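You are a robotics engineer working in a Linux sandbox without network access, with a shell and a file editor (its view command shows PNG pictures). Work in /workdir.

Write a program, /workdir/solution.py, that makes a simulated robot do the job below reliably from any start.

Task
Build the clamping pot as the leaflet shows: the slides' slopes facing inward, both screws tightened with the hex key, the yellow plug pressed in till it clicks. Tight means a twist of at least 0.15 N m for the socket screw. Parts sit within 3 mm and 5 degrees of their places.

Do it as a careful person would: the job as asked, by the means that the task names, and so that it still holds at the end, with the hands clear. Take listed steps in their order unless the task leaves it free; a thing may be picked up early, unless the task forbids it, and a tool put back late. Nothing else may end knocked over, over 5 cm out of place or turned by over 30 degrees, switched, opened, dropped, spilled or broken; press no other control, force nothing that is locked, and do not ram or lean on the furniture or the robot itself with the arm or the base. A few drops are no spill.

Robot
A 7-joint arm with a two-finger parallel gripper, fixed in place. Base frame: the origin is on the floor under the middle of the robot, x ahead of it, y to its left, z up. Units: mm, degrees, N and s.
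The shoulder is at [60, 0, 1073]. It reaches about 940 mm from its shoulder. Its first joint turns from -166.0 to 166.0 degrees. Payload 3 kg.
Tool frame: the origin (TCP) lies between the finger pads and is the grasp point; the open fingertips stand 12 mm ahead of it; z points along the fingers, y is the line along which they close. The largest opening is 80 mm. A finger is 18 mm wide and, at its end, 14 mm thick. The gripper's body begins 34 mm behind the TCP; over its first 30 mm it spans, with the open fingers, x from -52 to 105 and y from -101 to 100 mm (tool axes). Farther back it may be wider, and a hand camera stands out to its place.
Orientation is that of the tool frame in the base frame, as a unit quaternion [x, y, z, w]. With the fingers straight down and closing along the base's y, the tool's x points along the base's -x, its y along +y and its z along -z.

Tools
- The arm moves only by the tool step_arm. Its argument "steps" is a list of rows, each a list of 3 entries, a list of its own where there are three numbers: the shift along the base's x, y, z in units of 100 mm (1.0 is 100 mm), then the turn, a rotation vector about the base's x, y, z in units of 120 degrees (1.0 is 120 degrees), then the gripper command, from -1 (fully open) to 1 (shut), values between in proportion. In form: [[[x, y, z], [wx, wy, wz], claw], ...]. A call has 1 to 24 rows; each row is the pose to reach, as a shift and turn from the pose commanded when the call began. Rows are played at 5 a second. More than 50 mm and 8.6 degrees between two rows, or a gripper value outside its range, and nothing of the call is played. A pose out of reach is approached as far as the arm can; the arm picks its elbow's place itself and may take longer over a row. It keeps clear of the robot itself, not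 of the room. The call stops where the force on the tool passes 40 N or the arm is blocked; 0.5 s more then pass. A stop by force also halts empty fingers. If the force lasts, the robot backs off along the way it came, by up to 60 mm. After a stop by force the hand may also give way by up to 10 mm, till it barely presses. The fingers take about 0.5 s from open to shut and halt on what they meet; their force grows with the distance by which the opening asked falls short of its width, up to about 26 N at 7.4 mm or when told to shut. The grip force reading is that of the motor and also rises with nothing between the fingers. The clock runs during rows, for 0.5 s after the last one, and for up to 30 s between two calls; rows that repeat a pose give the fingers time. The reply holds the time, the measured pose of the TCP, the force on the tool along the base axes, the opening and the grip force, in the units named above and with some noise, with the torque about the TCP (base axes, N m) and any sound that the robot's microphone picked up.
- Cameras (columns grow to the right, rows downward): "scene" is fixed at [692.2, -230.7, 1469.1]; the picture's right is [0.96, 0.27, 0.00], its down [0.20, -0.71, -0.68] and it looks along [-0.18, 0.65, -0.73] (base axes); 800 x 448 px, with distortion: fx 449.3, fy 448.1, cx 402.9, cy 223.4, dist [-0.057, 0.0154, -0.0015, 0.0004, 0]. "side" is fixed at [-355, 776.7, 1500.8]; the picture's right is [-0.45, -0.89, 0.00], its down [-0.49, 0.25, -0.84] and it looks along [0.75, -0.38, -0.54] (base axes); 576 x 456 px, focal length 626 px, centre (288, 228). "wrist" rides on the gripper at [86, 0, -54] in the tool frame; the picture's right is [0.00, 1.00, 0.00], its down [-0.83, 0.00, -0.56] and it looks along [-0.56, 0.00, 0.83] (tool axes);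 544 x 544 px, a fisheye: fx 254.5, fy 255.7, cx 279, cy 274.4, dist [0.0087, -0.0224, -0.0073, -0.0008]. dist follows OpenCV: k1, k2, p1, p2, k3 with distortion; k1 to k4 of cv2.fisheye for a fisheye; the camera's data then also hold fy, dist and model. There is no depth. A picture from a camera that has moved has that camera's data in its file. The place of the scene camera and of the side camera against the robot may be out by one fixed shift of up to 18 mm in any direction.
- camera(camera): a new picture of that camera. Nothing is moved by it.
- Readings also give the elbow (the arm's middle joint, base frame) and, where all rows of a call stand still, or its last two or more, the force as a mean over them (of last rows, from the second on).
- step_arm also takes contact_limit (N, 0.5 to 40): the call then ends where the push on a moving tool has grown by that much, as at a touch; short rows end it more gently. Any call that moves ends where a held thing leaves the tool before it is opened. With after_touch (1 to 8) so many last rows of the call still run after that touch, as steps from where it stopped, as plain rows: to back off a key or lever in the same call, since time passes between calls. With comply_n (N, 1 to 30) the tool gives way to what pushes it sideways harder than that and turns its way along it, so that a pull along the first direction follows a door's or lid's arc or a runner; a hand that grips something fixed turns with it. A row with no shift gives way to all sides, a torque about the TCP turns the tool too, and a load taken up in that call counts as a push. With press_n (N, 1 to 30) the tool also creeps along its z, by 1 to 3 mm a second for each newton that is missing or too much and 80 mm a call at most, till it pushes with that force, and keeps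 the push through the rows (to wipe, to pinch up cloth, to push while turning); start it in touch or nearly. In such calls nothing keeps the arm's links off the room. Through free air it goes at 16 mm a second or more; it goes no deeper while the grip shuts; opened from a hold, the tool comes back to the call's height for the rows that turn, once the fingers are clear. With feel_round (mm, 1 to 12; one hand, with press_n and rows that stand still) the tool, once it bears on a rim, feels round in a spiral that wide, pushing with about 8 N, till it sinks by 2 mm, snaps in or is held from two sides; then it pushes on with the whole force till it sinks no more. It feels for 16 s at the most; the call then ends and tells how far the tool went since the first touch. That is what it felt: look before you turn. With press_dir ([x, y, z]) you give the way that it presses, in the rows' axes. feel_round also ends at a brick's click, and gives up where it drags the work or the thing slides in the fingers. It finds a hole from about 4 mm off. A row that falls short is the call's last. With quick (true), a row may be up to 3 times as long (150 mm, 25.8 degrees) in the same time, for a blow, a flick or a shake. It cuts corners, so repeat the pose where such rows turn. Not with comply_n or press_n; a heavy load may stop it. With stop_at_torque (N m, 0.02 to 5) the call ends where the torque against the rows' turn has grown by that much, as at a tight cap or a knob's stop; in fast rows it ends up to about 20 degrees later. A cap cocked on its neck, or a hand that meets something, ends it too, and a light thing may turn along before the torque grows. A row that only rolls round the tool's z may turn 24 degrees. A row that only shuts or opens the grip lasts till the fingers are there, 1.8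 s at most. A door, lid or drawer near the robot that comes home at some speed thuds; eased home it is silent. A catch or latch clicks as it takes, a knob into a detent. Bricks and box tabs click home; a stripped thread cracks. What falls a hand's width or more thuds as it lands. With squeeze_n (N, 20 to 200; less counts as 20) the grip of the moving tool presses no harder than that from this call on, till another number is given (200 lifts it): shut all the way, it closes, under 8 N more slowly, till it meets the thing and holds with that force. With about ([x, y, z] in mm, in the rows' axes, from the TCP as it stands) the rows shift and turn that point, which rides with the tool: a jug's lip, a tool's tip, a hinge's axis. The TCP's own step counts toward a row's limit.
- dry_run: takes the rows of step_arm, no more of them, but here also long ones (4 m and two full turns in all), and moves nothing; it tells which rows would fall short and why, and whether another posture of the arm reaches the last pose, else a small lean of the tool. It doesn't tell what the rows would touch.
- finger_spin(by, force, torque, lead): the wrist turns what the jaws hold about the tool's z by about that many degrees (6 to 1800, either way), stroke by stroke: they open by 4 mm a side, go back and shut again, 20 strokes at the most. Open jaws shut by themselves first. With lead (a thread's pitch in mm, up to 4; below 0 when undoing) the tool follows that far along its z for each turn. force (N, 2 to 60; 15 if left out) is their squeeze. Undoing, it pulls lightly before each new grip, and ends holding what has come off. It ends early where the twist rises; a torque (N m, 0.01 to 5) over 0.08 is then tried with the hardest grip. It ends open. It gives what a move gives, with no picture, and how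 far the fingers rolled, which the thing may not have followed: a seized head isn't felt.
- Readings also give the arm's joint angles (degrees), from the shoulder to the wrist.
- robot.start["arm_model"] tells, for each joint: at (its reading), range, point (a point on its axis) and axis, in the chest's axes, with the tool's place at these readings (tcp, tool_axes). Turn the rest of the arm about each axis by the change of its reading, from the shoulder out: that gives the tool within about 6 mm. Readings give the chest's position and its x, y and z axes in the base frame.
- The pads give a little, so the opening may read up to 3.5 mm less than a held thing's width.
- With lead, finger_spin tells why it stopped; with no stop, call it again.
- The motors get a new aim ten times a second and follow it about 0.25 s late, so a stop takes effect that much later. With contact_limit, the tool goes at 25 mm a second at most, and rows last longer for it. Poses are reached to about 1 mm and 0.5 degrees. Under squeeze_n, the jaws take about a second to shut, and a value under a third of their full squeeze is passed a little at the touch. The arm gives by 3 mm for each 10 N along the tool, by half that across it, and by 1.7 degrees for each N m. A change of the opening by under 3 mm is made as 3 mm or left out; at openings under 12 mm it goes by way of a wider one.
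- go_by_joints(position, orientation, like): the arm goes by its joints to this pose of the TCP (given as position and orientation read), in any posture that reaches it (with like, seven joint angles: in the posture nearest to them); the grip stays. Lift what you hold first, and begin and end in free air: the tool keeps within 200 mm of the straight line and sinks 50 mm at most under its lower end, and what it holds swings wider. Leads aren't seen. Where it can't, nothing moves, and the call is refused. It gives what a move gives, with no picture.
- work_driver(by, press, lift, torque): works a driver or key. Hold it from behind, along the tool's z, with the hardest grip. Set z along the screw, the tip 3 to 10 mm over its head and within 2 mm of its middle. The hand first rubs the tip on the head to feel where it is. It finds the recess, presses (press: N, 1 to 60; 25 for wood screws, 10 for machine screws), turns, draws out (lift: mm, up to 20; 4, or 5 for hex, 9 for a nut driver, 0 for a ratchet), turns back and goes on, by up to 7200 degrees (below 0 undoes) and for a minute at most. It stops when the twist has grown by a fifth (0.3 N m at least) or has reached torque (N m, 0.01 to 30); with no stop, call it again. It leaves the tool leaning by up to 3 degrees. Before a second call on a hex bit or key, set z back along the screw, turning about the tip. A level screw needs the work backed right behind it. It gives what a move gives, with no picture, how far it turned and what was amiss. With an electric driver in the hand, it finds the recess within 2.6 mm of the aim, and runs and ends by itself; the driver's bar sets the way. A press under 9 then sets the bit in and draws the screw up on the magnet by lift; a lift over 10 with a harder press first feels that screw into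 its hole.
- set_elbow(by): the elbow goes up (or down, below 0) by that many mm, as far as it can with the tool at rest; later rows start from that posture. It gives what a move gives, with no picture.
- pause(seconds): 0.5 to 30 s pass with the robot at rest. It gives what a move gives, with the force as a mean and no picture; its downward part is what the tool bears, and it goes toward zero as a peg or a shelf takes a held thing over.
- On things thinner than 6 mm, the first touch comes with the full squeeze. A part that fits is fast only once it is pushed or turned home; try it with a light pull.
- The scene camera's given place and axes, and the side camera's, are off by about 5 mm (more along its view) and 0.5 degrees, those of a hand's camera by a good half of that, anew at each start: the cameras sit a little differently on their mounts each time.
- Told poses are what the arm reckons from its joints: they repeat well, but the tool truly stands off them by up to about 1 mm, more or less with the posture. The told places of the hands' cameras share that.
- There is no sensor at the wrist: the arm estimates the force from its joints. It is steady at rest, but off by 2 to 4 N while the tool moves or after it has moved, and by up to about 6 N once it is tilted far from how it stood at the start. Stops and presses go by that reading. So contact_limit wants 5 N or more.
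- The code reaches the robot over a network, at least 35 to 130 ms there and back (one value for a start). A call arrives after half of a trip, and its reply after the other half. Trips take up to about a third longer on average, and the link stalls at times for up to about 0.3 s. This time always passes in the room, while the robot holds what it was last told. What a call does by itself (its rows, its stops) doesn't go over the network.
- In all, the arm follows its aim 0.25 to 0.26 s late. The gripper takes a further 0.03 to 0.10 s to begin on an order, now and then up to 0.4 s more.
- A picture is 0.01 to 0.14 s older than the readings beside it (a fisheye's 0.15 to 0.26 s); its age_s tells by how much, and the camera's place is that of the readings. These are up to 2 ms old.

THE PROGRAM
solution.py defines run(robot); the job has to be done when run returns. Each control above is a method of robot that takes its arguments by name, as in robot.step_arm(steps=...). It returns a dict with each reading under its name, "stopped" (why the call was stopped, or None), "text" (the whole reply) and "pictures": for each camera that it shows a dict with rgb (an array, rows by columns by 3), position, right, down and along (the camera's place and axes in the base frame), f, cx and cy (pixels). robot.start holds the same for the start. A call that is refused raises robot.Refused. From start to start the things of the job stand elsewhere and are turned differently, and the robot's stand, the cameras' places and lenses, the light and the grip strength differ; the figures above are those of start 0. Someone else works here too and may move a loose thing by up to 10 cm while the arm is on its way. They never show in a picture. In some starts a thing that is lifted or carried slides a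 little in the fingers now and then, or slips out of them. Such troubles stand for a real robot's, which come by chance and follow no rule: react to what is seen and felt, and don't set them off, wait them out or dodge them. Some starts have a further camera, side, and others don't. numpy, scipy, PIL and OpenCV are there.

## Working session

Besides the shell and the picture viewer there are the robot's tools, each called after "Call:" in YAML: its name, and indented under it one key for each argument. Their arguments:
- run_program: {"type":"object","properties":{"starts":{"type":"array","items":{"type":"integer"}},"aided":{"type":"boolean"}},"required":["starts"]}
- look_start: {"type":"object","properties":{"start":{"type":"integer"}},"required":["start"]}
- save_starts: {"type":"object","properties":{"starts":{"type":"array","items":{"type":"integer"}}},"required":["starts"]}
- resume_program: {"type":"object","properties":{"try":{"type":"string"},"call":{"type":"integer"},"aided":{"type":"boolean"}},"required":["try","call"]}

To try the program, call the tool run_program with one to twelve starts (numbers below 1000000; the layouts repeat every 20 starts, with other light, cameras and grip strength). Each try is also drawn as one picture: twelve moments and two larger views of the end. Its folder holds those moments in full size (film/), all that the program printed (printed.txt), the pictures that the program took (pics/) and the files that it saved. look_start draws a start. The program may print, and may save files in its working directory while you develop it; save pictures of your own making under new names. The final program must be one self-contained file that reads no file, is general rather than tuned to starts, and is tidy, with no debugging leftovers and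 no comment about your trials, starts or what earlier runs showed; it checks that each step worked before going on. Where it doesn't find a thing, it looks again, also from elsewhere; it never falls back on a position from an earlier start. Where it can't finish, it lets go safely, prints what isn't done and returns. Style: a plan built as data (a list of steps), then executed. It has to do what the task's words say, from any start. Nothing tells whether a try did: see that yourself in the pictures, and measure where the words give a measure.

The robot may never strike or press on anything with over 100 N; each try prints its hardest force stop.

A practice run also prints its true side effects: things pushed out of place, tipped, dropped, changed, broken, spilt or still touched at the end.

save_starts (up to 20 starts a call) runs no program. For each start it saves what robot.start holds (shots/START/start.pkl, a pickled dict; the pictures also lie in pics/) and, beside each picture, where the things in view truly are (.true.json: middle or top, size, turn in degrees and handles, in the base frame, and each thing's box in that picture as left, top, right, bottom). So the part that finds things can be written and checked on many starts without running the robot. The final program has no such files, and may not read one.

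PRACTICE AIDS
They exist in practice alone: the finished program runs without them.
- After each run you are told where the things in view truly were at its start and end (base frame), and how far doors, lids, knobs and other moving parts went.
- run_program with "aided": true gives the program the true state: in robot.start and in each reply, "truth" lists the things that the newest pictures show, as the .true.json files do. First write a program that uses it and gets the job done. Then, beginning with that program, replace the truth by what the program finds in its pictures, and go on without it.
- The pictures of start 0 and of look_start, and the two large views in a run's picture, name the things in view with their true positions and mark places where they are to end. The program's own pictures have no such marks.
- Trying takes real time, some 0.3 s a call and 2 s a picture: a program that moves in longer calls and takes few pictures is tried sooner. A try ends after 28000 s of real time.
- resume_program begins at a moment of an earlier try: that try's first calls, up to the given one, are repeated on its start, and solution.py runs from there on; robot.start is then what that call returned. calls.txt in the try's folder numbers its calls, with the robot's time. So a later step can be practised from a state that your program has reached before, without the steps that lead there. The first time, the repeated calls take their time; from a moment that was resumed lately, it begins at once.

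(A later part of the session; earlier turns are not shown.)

View /tmp/b.png

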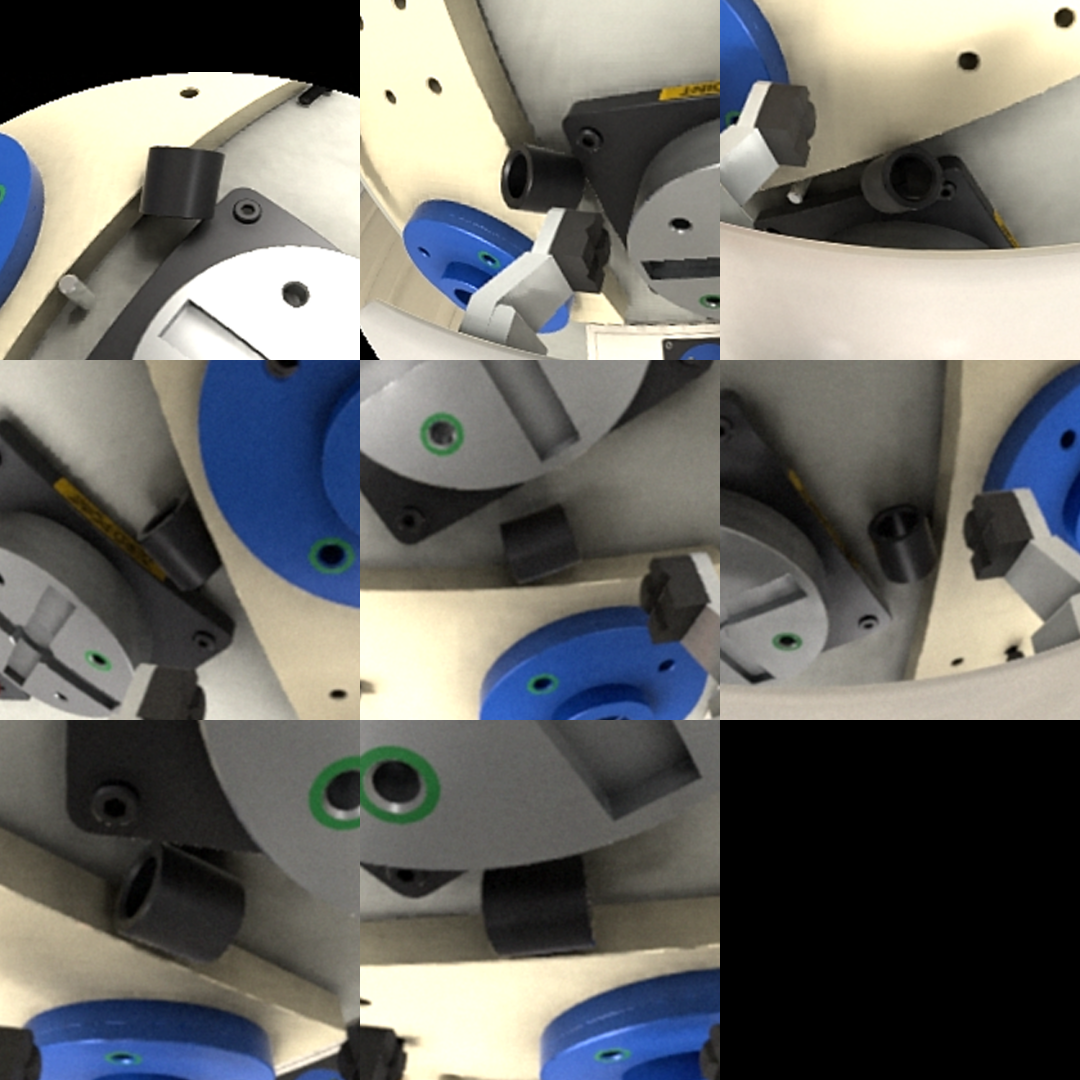

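```bash
cd /workdir; ls; cat solution.py | head -5; wc -l src/*
```

```text
__pycache__
build.sh
cache
cam.py
cmp.py
crops.py
dbg.py
dbg2.py
dbg3.py
det.py
dev.py
devrun.py
dims.py
drop1.txt
ed.py
evalclose.py
evaldet.py
evaldrop.py
evalexam.py
evalplan.py
evalstock.py
evaltumble.py
exp.py
fit0.py
good_032.py
keyv.py
kits.pkl
lib.py
m2.py
m6.pkl
mem.py
mont.py
pics
pinmap.py
pins.py
runs
shots
show.py
solution.py
src
src_old
start0
state14.pkl
t1.py
truth.py
truths.json
vw.py
exec(open('/workdir/devrun.py').read())
   234 src/10_geometry.py
   234 src/20_shapes.py
   248 src/30_vision.py
   147 src/40_arm.py
   367 src/50_find.py
    63 src/60_reach.py
   217 src/65_grasp.py
   264 src/70_bench.py
   349 src/80_job.py
    71 src/90_plan.py
  2194 total
```

```bash
cd /workdir; cat src/20_shapes*; cat src/65_grasp*
```

```text
# ---------------------------------------------------------------- the things and their sizes

BENCH_GUESS = 740.0          # the height at which the first look for the kit is aimed
HOUSING_HEIGHT, TRAY_HEIGHT, MAT_HEIGHT = 44.5, 24.0, 12.0
HOLE = 32.5                  # the dowel and screw holes lie at (+-HOLE, +-HOLE)
DOWEL_HOLES = [(HOLE, HOLE), (-HOLE, -HOLE)]
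SCREW_HOLES = [(HOLE, -HOLE), (-HOLE, HOLE)]
COVER_DISC, COVER_HEIGHT = 17.5, 31.5
TRAY_HOLES = [(-52, -68.3), (-12, -68.3), (-52, -112), (-12, -112)]
PLUG_POCKET, KEY_HOLDER = (50, -112), (50.2, -58.2)
KEY_GRIP, KEY_DEPTH = 97.0, 42.0        # from the key's tip to the middle of its handle, and to the holder's mouth
OWN_SPACE = 205.0            # farther than this beyond the middle of the mat, the bench belongs to another job
LEAFLET_UP = turn(X * -30) @ Z
LEAFLET_PICTURES = [(-94.6, 34.5, 52), (105.7, 26, 52)]      # the middles of the two blue covers in its lowest row


def housing_shape():
    """Its origin is the middle of its top face."""
    shape = Shape(2.5).body(drum(65, -HOUSING_HEIGHT, 0)).circle(65, (0, 0, 0))
    shape.body(box((-85, 85), (-75, 75), (-HOUSING_HEIGHT, 12 - HOUSING_HEIGHT)))
    for quarter in range(4):
        arm = turn(Z * 90 * quarter)
        for a, b in (((17, 8.2), (58, 8.2)), ((17, -8.2), (58, -8.2)), ((59.45, -7), (59.45, 7))):
            shape.line(arm @ (*a, 0), arm @ (*b, 0))
    for hole in DOWEL_HOLES:
        shape.circle(7.5, (*hole, 0))
    return shape


def slab_shape(width, length, height):
    """Its origin is the middle of its top face."""
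    shape = Shape(6).body(box((-width / 2, width / 2), (-length / 2, length / 2), (-height, 0)))
    for side in (-0.5, 0.5):
        shape.line((side * width, 7 - length / 2, 0), (side * width, length / 2 - 7, 0))
        shape.line((7 - width / 2, side * length, 0), (width / 2 - 7, side * length, 0))
    return shape


def tray_shape():
    shape = slab_shape(160, 280, TRAY_HEIGHT).body(drum(8, 0, 24) + (*KEY_HOLDER, 0))
    for hole in TRAY_HOLES:
        shape.circle(4.5, (*hole, 0))
    return shape


def leaflet_shape():
    """Its origin is the middle of its foot, and it leans back toward y, where the room ends."""
    face = np.array([X * x + LEAFLET_UP * up for x in (-212, 212) for up in (0, 308)])
    shape = Shape(8).body(np.vstack([face, face[1::2] * (1, 1, 0)])).body(box((-700, 700), (170, 600), (0, 600)))
    for a, b in ((0, 1), (0, 2), (2, 3)):
        shape.line(face[a], face[b])
    return shape


def cover_shape():
    """Its origin is the middle of its underside."""
    shape = Shape(2.5).outlined(drum(65, 0, COVER_DISC)).outlined(drum(27, COVER_DISC, COVER_HEIGHT))
    for hole in DOWEL_HOLES:
        shape.circle(7.5, (*hole, COVER_DISC)).circle(4.2, (*hole, COVER_DISC))
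    for hole in SCREW_HOLES:
        shape.circle(4.5, (*hole, COVER_DISC))
    return shape.circle(15.25, (0, 0, COVER_HEIGHT)).circle(27, (0, 0, COVER_HEIGHT))


def slide_shape():
    """Its origin is the middle of its box, and its slope looks along -x."""
    profile = ((11, -8), (11, 8), (-1, 8), (-11, -2), (-11, -8))
    shape = Shape(1.5).outlined([(x, y, z) for x, z in profile for y in (-8, 8)])
    for a, b, _ in shape.solids[0].ridges:
        shape.line(a, b)
    return shape


def handle_shape():
    """The orange part of the key. The origin is the key's tip, and the handle lies along x."""
    handle = [box((-x, x), (-y, y), (KEY_GRIP - z, KEY_GRIP + z)) for x, y, z in ((38, 5, 5), (34, 9, 6), (34, 6, 9))]
    return Shape(2.0).outlined(np.vstack(handle)).outlined(drum(6.5, 76, 89))


@functools.lru_cache(maxsize=None)
def hand_shape(opening):
    """The two fingers and the hand's body, in the tool's axes."""
    shape = Shape()
    for side in (1, -1):
        def at(xs, ys, zs):
            return box(xs, side * (opening / 2 + np.array(ys)), zs)
        shape.body(at((-9, 9), (0, 14), (-6, 12)))
        shape.body(np.vstack([at((-9, 9), (8, 14), (-6,)), at((-10.5, 10.5), (14, 26.5), (-22,)),
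                              at((-10.5, 10.5), (3, 26.5), (-34,))]))
    return shape.body(np.vstack([box((-21, 21), (-102, 102), (-100, -34)), box((-30, 30), (-35, 35), (-100,))]))


def bulk_shape():
    """The hand's body, its box, its camera and the flange, in the tool's axes."""
    camera = [(x, y, z) for x, z in ((97, -46), (111, -66), (89, -82), (74, -61)) for y in (-16, 16)]
    shape = Shape().body(box((-21, 21), (-102, 102), (-100, -34))).body(box((-52, -21), (-22, 22), (-100, -49)))
    return shape.body(np.vstack([camera, box((21,), (-16, 16), (-110, -62))])).body(drum(56, -265, -100))


def wrist_shape():
    """What stands out behind the flange, with x toward the shoulder."""
    profile = ((110, -155), (150, -210), (110, -265))
    return Shape().body([radius * level(angle) + z * Z for radius, z in profile for angle in range(-90, 91, 30)])


BULK, WRIST = bulk_shape(), wrist_shape()
HOUSING, TRAY, MAT = housing_shape(), tray_shape(), slab_shape(130, 205, MAT_HEIGHT)
LEAFLET, COVER, SLIDE, HANDLE = leaflet_shape(), cover_shape(), slide_shape(), handle_shape()
KEY = handle_shape().outlined(drum(3.2, 0, 76.5, 0.5))
SHAFT = Shape(2.0).outlined(drum(3.2, 0, 76.5, 0.5)).body(HANDLE.corners)
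KEY_TIP = Shape(0.8).outlined(drum(3.2, 0, 20, 0.5))
BUSH = Shape(1.5).outlined(drum(14.7, 0, 30, 1.0)).circle(10.9, (0, 0, 30))
SPRING = Shape(1.5).outlined(drum(8, -10.2, 10.2, 1.0))
PIN = Shape(1.0).outlined(drum(4, 0, 30, 1.4))
SCREW = Shape(1.0).outlined(drum(3.6, 0, 26, 1.2)).outlined(drum(6.5, 24.8, 32.8, 0.5))
PLUG = Shape(2.0).outlined(drum(15, 0, 9, 1.0)).outlined(drum(19.3, 8.5, 19, 1.2))


def patch(shape, xs, ys, zs):
    """The points of a millimetre grid between these bounds that lie in the shape."""
    points = box(*(np.linspace(min(ends), max(ends), int(np.ptp(ends)) + 1) for ends in (xs, ys, zs)))
    return points[np.any([solid.gaps(points).max(1) < 0 for solid in shape.solids], axis=0)]


def turns(step, flip_at=None):
    """The poses in which a round part looks the same; with flip_at, also upside down about that height."""
    flips = [np.eye(4)] + ([] if flip_at is None else [pose_of(2 * flip_at * Z, turn(180 * Y))])
    return [upright((0, 0, 0), yaw) @ flip for yaw in range(0, 360, step) for flip in flips]


@dataclass
class Pinch:
    """Two opposite sides by which a part can be held, and the points midway between them that the pads can cover."""
    axis: np.ndarray
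    width: float
    patch: np.ndarray


@dataclass(eq=False)
class Kind:
    """What is known beforehand of one sort of thing."""
    name: str
    shape: Shape
    colour: str = None
    count: int = 1
    rests: list = ()        # how it can lie, the handiest first: what points down, and after what turn it looks alike
    nests: list = ()        # its poses in the tray's holes
    pinches: list = ()
    twins: list = (np.eye(4),)
    tips: list = ()         # how far off a rest it may be let go, and still drop into it
    sill: float = 0.0       # how high above its underside the fingertips have to stay
    crisp: bool = True      # whether it has sharp edges to fit, or only a coloured outline
    greens: list = ()       # points of it that are green
    painted: Shape = None   # the part of it that has the colour, if that is not the whole
    shaft: Shape = None     # the black rest of it, which stands out square to its x

    def __post_init__(self):
        self.painted = self.painted or self.shape
        corners = self.painted.corners
        self.middle = (corners.min(0) + corners.max(0)) / 2
        self.radius = np.linalg.norm(corners - self.middle, axis=1).max()
        self.grain = np.degrees(4 / self.radius)        # the least turn that is worth telling apart

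    def resting(self, down, place=(0, 0, 0), yaw=0.0):
        """Its pose when it lies with that direction down and its middle over the place."""
        rotation = turn(Z * yaw) @ swing(np.array(down, float), -Z)
        lowest = (self.shape.corners @ rotation[2]).min()
        return pose_of(place - (rotation @ self.middle) * (1, 1, 0) - Z * lowest, rotation)


@dataclass(eq=False)
class Thing:
    """A thing of some kind, where it is believed to be."""
    kind: Kind
    pose: np.ndarray
    score: float = 1.0      # how well it matched the pictures

    @property
    def shape(self):
        return self.kind.shape

    @property
    def middle(self):
        return carry(self.pose, self.kind.middle)

    @property
    def corners(self):
        return carry(self.pose, self.shape.corners)

    @property
    def bottom(self):
        return self.corners[:, 2].min()

    @property
    def rest(self):
        """The number of the rest that it is nearest to."""
        downs = np.array([-(self.pose @ twin)[2, :3] for twin in self.kind.twins])
        return int(np.argmax([(downs @ unit(down)).max() for down, _ in self.kind.rests] or [0]))


STANDING = (-Z, 0)
KINDS = {kind.name: kind for kind in (
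    Kind("bench", Shape().body(box((-2000, 2000), (-2000, 2000), (-30, 0)))),
    Kind("other job", Shape().body(box((0, 600), (-400, 400), (0, 90)))),
    Kind("key's room", Shape().body(drum(40, 60, 88) + (*KEY_HOLDER, 0))),
    Kind("housing", HOUSING), Kind("tray", TRAY, "cream"), Kind("mat", MAT, "dark"), Kind("leaflet", LEAFLET),
    Kind("cover", COVER, "blue", rests=[(-Z, 180)], twins=turns(180),
         pinches=[Pinch(level(yaw), 54, patch(COVER, [0], [0], [18.5, 31])) for yaw in range(0, 180, 30)],
         greens=np.vstack([ring(6, 12, (*hole, COVER_DISC)) for hole in DOWEL_HOLES])),
    Kind("key", KEY, "orange", rests=[(Y - 0.06 * Z, 360)], twins=turns(180), painted=HANDLE, shaft=SHAFT,
         nests=[upright((*KEY_HOLDER, -18), yaw) for yaw in range(0, 180, 5)],
         pinches=[Pinch(X, 6.5, patch(KEY, [0], [0], [34, 62])),
                  Pinch(Z, 18, patch(KEY, [19, 30], [-5, 5], [KEY_GRIP]))]),
    Kind("plug", PLUG, "yellow", rests=[STANDING, (X, 360), (Z, 0)], twins=turns(15), tips=(-12, 12), crisp=False,
         nests=[upright((*PLUG_POCKET, -7))], pinches=[Pinch(Y, 38, patch(PLUG, [0], [0], [9.5, 18]))]),
    Kind("bush", BUSH, "black", rests=[STANDING, (X, 180)], twins=turns(15, 15),
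         pinches=[Pinch(Y, 30, patch(BUSH, [0], [0], [1, 29]))]),
    Kind("slide", SLIDE, "yellow", 4, rests=[(down, 360) for down in (-Z, X, Y, -Y, Z, Z - X)], tips=(-30, -15, 15, 30),
         pinches=[Pinch(Y, 16, patch(SLIDE, [-10.5, 10.5], [0], [-7.5, 7.5])),
                  Pinch(Z, 16, patch(SLIDE, [-0.5, 10.5], [-7.5, 7.5], [0])),
                  Pinch(X, 22, patch(SLIDE, [0], [-7.5, 7.5], [-7.5, -2.5]))]),
    Kind("spring", SPRING, "red", 4, rests=[(X, 180), STANDING], twins=turns(15, 0), crisp=False, sill=5.0,
         pinches=[Pinch(Y, 16, patch(SPRING, [0], [0], [-9, 9])),
                  Pinch(Z, 20.5, patch(SPRING, [-7, 7], [-7, 7], [0]))]),
    Kind("screw", SCREW, "black", 2, rests=[(X - 0.14 * Z, 360), (Z, 0), STANDING], twins=turns(15), tips=(-8, 8),
         nests=[upright((*hole, -18)) for hole in TRAY_HOLES[:2]],
         pinches=[Pinch(Y, 13, patch(SCREW, [0], [0], [25.5, 32.5])), Pinch(Y, 8, patch(SCREW, [0], [0], [5, 24])),
                  Pinch(Z, 33, patch(SCREW, [-2, 2], [-2, 2], [16.5]))]),
    Kind("pin", PIN, None, 2, rests=[STANDING, (X, 180)], twins=turns(15, 15),
         nests=[upright((*hole, -18)) for hole in TRAY_HOLES[2:]],
         pinches=[Pinch(Y, 8, patch(PIN, [0], [0], [1.5, 28.5])), Pinch(Z, 30, patch(PIN, [-2, 2], [-2, 2], [15]))]),
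)}


# ---------------------------------------------------------------- planning how to take and put a part

MOST_LEAN = 57.0
GAPS = ((12.0, 0.0), (6.0, 0.5))        # by how much the fingers open wider than the part, and the cost of that
SQUARE = [(0, 0)]                       # by how much the fingers come askew: about the vertical, and about the level
ROLLED = [(0, roll) for roll in (0, -7, 7, -14, 14)]
ASKEW = [(yaw, roll) for yaw in (0, -8, 8, -16, 16) for _, roll in ROLLED]
CROSSWISE = [(side * yaw, 0) for yaw in (24, 32, 40, 48) for side in (-1, 1)]
RELEASE = 6.0                           # by how much they open to let go
# The room that the fingers should have, sideways and upward, and the cost of having less.
MARGINS = ((1, 0.6, np.inf), (2, 0.6, 1.0), (2, 2.0, 0.25), (4, 0.6, 0.5), (7, 0.6, 0.2))
LOW_CORNERS = np.vstack([box((97,), (-16, 16), (-46,)), box((-52,), (-22, 22), (-49,)),
                         box((-21, 21), (-102, 102), (-34,))])


@functools.lru_cache(maxsize=None)
def fingertips(opening):
    ends = box(np.linspace(-9, 9, 5), (0, 4.7, 9.3, 14), (12,))
    sides = box((-9, 9), (0, 7, 14), (7, 2, -4))
    return np.vstack([(np.vstack([ends, sides]) + Y * opening / 2) * (1, side, 1) for side in (1, -1)])


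def hand_points(opening):
    """The fingertips, and points on the rest of the hand that a long part could meet."""
    fingers = box((-10.5, 10.5), (-opening / 2 - 3, opening / 2 + 3), (-12, -20, -28))
    palm = np.vstack([box(np.linspace(-21, 21, 7), (0,), (-34,)), box((-21, 21), (0,), (-42, -50)),
                      box((-32, -42, -52), (0,), (-49,))])
    return np.vstack([fingertips(opening), fingers, palm])


@dataclass(eq=False)
class Hold:
    """The tool turned one way against a part, and the places where its centre may then be. All in the part's axes."""
    width: float
    rotation: np.ndarray
    places: np.ndarray
    costs: np.ndarray


@functools.lru_cache(maxsize=None)
def holds(kind):
    """A hold is the cheaper, the more of the part lies well inside the pads."""
    found, offsets = [], box(np.arange(-13.5, 14, 1.5), [0], np.arange(-24, 8.0))
    twins = np.array(kind.twins)[:, :3, :3]
    for pinch in kind.pinches:
        middle, choices = pinch.patch.mean(0), []
        for flip, pitch in itertools.product((0, 180), range(0, 360, 10)):
            rotation = swing(Y, pinch.axis) @ turn(Y * pitch) @ turn(Z * flip)
            if any(abs(twins @ rotation - earlier).max((1, 2)).min() < 0.04 for earlier, _, _ in choices):
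                continue
            x, _, z = np.moveaxis((pinch.patch - middle) @ rotation - offsets[:, None], -1, 0)
            covered = (ramp(9 - abs(x), 0.5, 6) * ramp(12 - z, 0.3, 4) * ramp(z, -6, -3)).sum(1)
            choices.append((rotation, middle + offsets @ rotation.T, covered))
        best = max(covered.max() for *_, covered in choices)
        for rotation, places, covered in choices:
            good = covered > 0.02 * best
            tips = places[good, None] + hand_points(pinch.width + 5) @ rotation.T
            good[good] = np.all([solid.gaps(tips).max(2).min(1) > 1.2 for solid in kind.shape.solids], axis=0)
            if good.any():
                off_centre = ((places[good] - middle) @ rotation[:, 0] / 12) ** 2
                costs = 0.4 * (best / covered[good]) ** 0.8 + 0.3 * off_centre
                found.append(Hold(pinch.width, rotation, places[good], costs))
    return found


def suits(hold, pose, most_lean, most_roll=0.2):
    """Whether, with the part at that pose, the fingers close about level and point down enough."""
    _, closing, fingers = pose[2, :3] @ hold.rotation
    return abs(closing) < most_roll and -fingers > np.cos(np.radians(most_lean))


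@dataclass(eq=False)
class Reach:
    """One end of a move: a hold on the part at some pose, with what each of the hold's places costs there."""
    hold: Hold
    pose: np.ndarray
    opening: float
    costs: np.ndarray
    spent: bool = False


@dataclass
class Move:
    """How a part is taken, and where it is brought."""
    tool: np.ndarray                # where it is taken
    way: list                       # the shifts that lead away from there
    opening: float
    width: float
    held: np.ndarray                # its pose in the tool's axes
    goal: np.ndarray = None         # its pose as it is let go
    cost: float = 0.0
    settled: np.ndarray = None      # its pose after that, where it is only put down to be taken anew


class Planner:
    """Finds ways to carry one part among the other things."""

    def __init__(self, things):
        self.things, self.room, self.maps, self.verdicts = things, Room(things), {}, {}

    def ground(self, points):
        """Under each point, the heights that the fingers have to stay above, one for each of the margins."""
        centre = tuple((points.reshape(-1, 3)[0, :2] / 50).round() * 50)
        if centre not in self.maps:
            tops = heights(self.things, grid(np.r_[centre, 0], 150, 1.0)).astype(np.float32)
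            self.maps[centre] = np.dstack([cv2.dilate(tops, np.uint8(disc(side) > 0)) + up for side, up, _ in MARGINS])
        cells = (points[..., :2] - centre + 150.5).astype(int).clip(0, 300)
        return self.maps[centre][cells[..., 1], cells[..., 0]]

    def reach(self, hold, pose, opening, extra=0.0, floor=0.0):
        """The hold on a part at that pose, in a list that is empty if the arm or the fingers can't get there."""
        tool = pose @ pose_of(hold.places[hold.costs.argmin()], hold.rotation)
        if strain(tool) > 0:
            return []
        outposts = np.vstack([fingertips(opening) @ tool[:3, :3].T, LOW_CORNERS @ tool[:3, :3].T - Z * BULK_MARGIN])
        tips = carry(pose, hold.places)[:, None] + outposts
        cramped = (tips[..., 2:] < np.maximum(self.ground(tips), floor)).any(1)
        costs = np.where(cramped, [cost for *_, cost in MARGINS], 0).sum(1)
        lean, yaw, bearing = lean_and_yaw(tool)
        costs += extra + lean @ lean / 30 ** 2 + ((yaw - bearing - 30) / 250) ** 2 + ramp(strain(tool), -25, 0)
        return [Reach(hold, pose, opening, costs)] if np.isfinite(costs).any() else []

    def takes(self, part, skews):
        """The ways to close the fingers on the part. Coming at it askew, they line it up as they close."""
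        found, floor, most_roll = [], part.bottom + part.kind.sill, 0.5 if skews in (ASKEW, CROSSWISE) else 0.2
        for hold, twin in itertools.product(holds(part.kind), part.kind.twins):
            pose = part.pose @ twin
            if not suits(hold, pose, MOST_LEAN, most_roll):
                continue
            closing = pose[:3, :3] @ hold.rotation[:, 1]
            for (yaw, roll), (gap, extra) in itertools.product(skews, GAPS):
                skew = np.hypot(yaw, roll)
                turned = about(part.middle, Z * yaw + np.cross(closing, Z) * roll) @ pose
                opening = hold.width + gap + max(0.25 * skew, 0.45 * abs(yaw) - 3)
                found += self.reach(hold, turned, opening, extra + skew / 10 + 5 * abs(closing[2]), floor)
        return found

    def way_out(self, part, tool, opening, straight=False):
        """Shifts by which the hand gets into the open with the part: straight up, or else along the fingers."""
        rise = Z * (3 + max(0, self.ground(part.corners)[:, 3].max() - part.bottom))
        for way in ([np.maximum(rise, 40 * Z)], [rise, rise - 55 * tool[:3, 2]])[:1 if straight else 2]:
            stops = [Z, *way, way[-1] + 120 * Z]
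            legs = [(shifted(tool, start), end - start) for start, end in zip(stops, stops[1:])]
            hand_free = all(hand_clearance(self.room, *leg, opening, 0.5) >= 0.5 for leg in legs)
            if hand_free and self.room.clearance(part.shape, shifted(part.pose, way[-1]), 120 * Z, 2) >= 2:
                return way
        return None

    def moves(self, kind, takes, goals, most_lean=MOST_LEAN):
        """The ways to bring a part to one of the goals with one hold, the best first."""
        options = []
        for hold, group in itertools.groupby(takes, key=lambda take: take.hold):
            puts = [put for goal in goals if suits(hold, goal, most_lean)
                    for put in self.reach(hold, goal, hold.width + RELEASE)]
            for take in group if puts else ():
                totals = hold.costs + take.costs + np.array([put.costs for put in puts])
                options += [(total[best], best, take, put) for put, total, best in zip(puts, totals, totals.argmin(1))]
        for cost, best, take, put in sorted(options, key=lambda option: option[0]):
            if cost < np.inf and not take.spent and not put.spent:
                grip = pose_of(take.hold.places[best], take.hold.rotation)
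                if not (way := self.way_out(Thing(kind, take.pose), take.pose @ grip, take.opening)):
                    take.spent = True
                    continue
                put.spent = True
                if self.way_out(Thing(kind, put.pose), put.pose @ grip, put.opening, straight=True):
                    yield Move(take.pose @ grip, way, take.opening, take.hold.width, inverse(grip), put.pose, cost)

    def to_seats(self, part, seats, most_lean, skews):
        goals = [seat @ twin for seat in seats for twin in part.kind.twins]
        return self.moves(part.kind, self.takes(part, skews), goals, most_lean)

    def to_rests(self, part, places, rests, skews):
        """Moves to one of the places, in each of the part's first so many rests."""
        kind, takes = part.kind, self.takes(part, skews) if rests else []
        for down, period in kind.rests[:rests]:
            flats = [kind.resting(down, place, yaw) for place in places for yaw in range(0, period or 1, 45)]
            flats = [flat for flat in flats if self.room.clearance(kind.shape, shifted(flat, 3 * Z), Z, 1) >= 1]
            goals = [(goal @ twin, flat) for flat in flats for goal in set_downs(kind, flat) for twin in kind.twins]
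            for move in self.moves(kind, takes, [goal for goal, _ in goals]):
                yield replace(move, settled=next(flat for goal, flat in goals if goal is move.goal))

    def leads_on(self, part, seats, most_lean, places):
        """Whether plain holds get the part into a seat, at once or by way of handier rests."""
        key = part.pose.tobytes()
        if key not in self.verdicts:
            rests = (Thing(part.kind, move.settled) for move in self.to_rests(part, places, part.rest, SQUARE))
            self.verdicts[key] = (any(self.to_seats(part, seats, most_lean, SQUARE))
                                  or any(self.leads_on(after, seats, most_lean, places) for after in rests))
        return self.verdicts[key]

    def choices(self, part, seats, most_lean, places):
        """Moves to a seat, or else to a rest from which further holds get there; the plainest first."""
        yield from itertools.takewhile(lambda move: move.cost < 3, self.to_seats(part, seats, most_lean, SQUARE))
        yield from self.to_seats(part, seats, most_lean, ROLLED)
        for skews in (SQUARE, ASKEW, CROSSWISE):
            for move in self.to_rests(part, places, part.rest + 1, skews):
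                after = Thing(part.kind, move.settled)
                if not alike(after, part, 15, 25) and self.leads_on(after, seats, most_lean, places):
                    yield move
        yield from self.to_rests(part, places, part.rest, ASKEW)
        if all(np.linalg.norm(part.middle - place) > 50 for place in places):
            for skews in (ASKEW, CROSSWISE):
                yield from self.to_rests(part, places, len(part.kind.rests), skews)


def set_downs(kind, flat):
    """Poses from which a part that is let go settles in the flat one, rather than toppling the other way."""
    def tipped(tip):
        part = Thing(kind, nudged(flat, np.r_[0, 0, 0, tip]))
        return Thing(kind, shifted(part.pose, Z * (Thing(kind, flat).bottom + 1.5 - part.bottom)))

    axes = np.unique([flat[:3, :3] @ pinch.axis for pinch in kind.pinches], axis=0)
    tips = [axis * tip for axis in axes for tip in kind.tips if abs(axis[2]) < 0.1]
    safe = [tip for tip in tips if tipped(1.25 * tip).middle[2] > tipped(1.15 * tip).middle[2]]
    return [tipped(tip).pose for tip in (0 * Z, *safe)]
```

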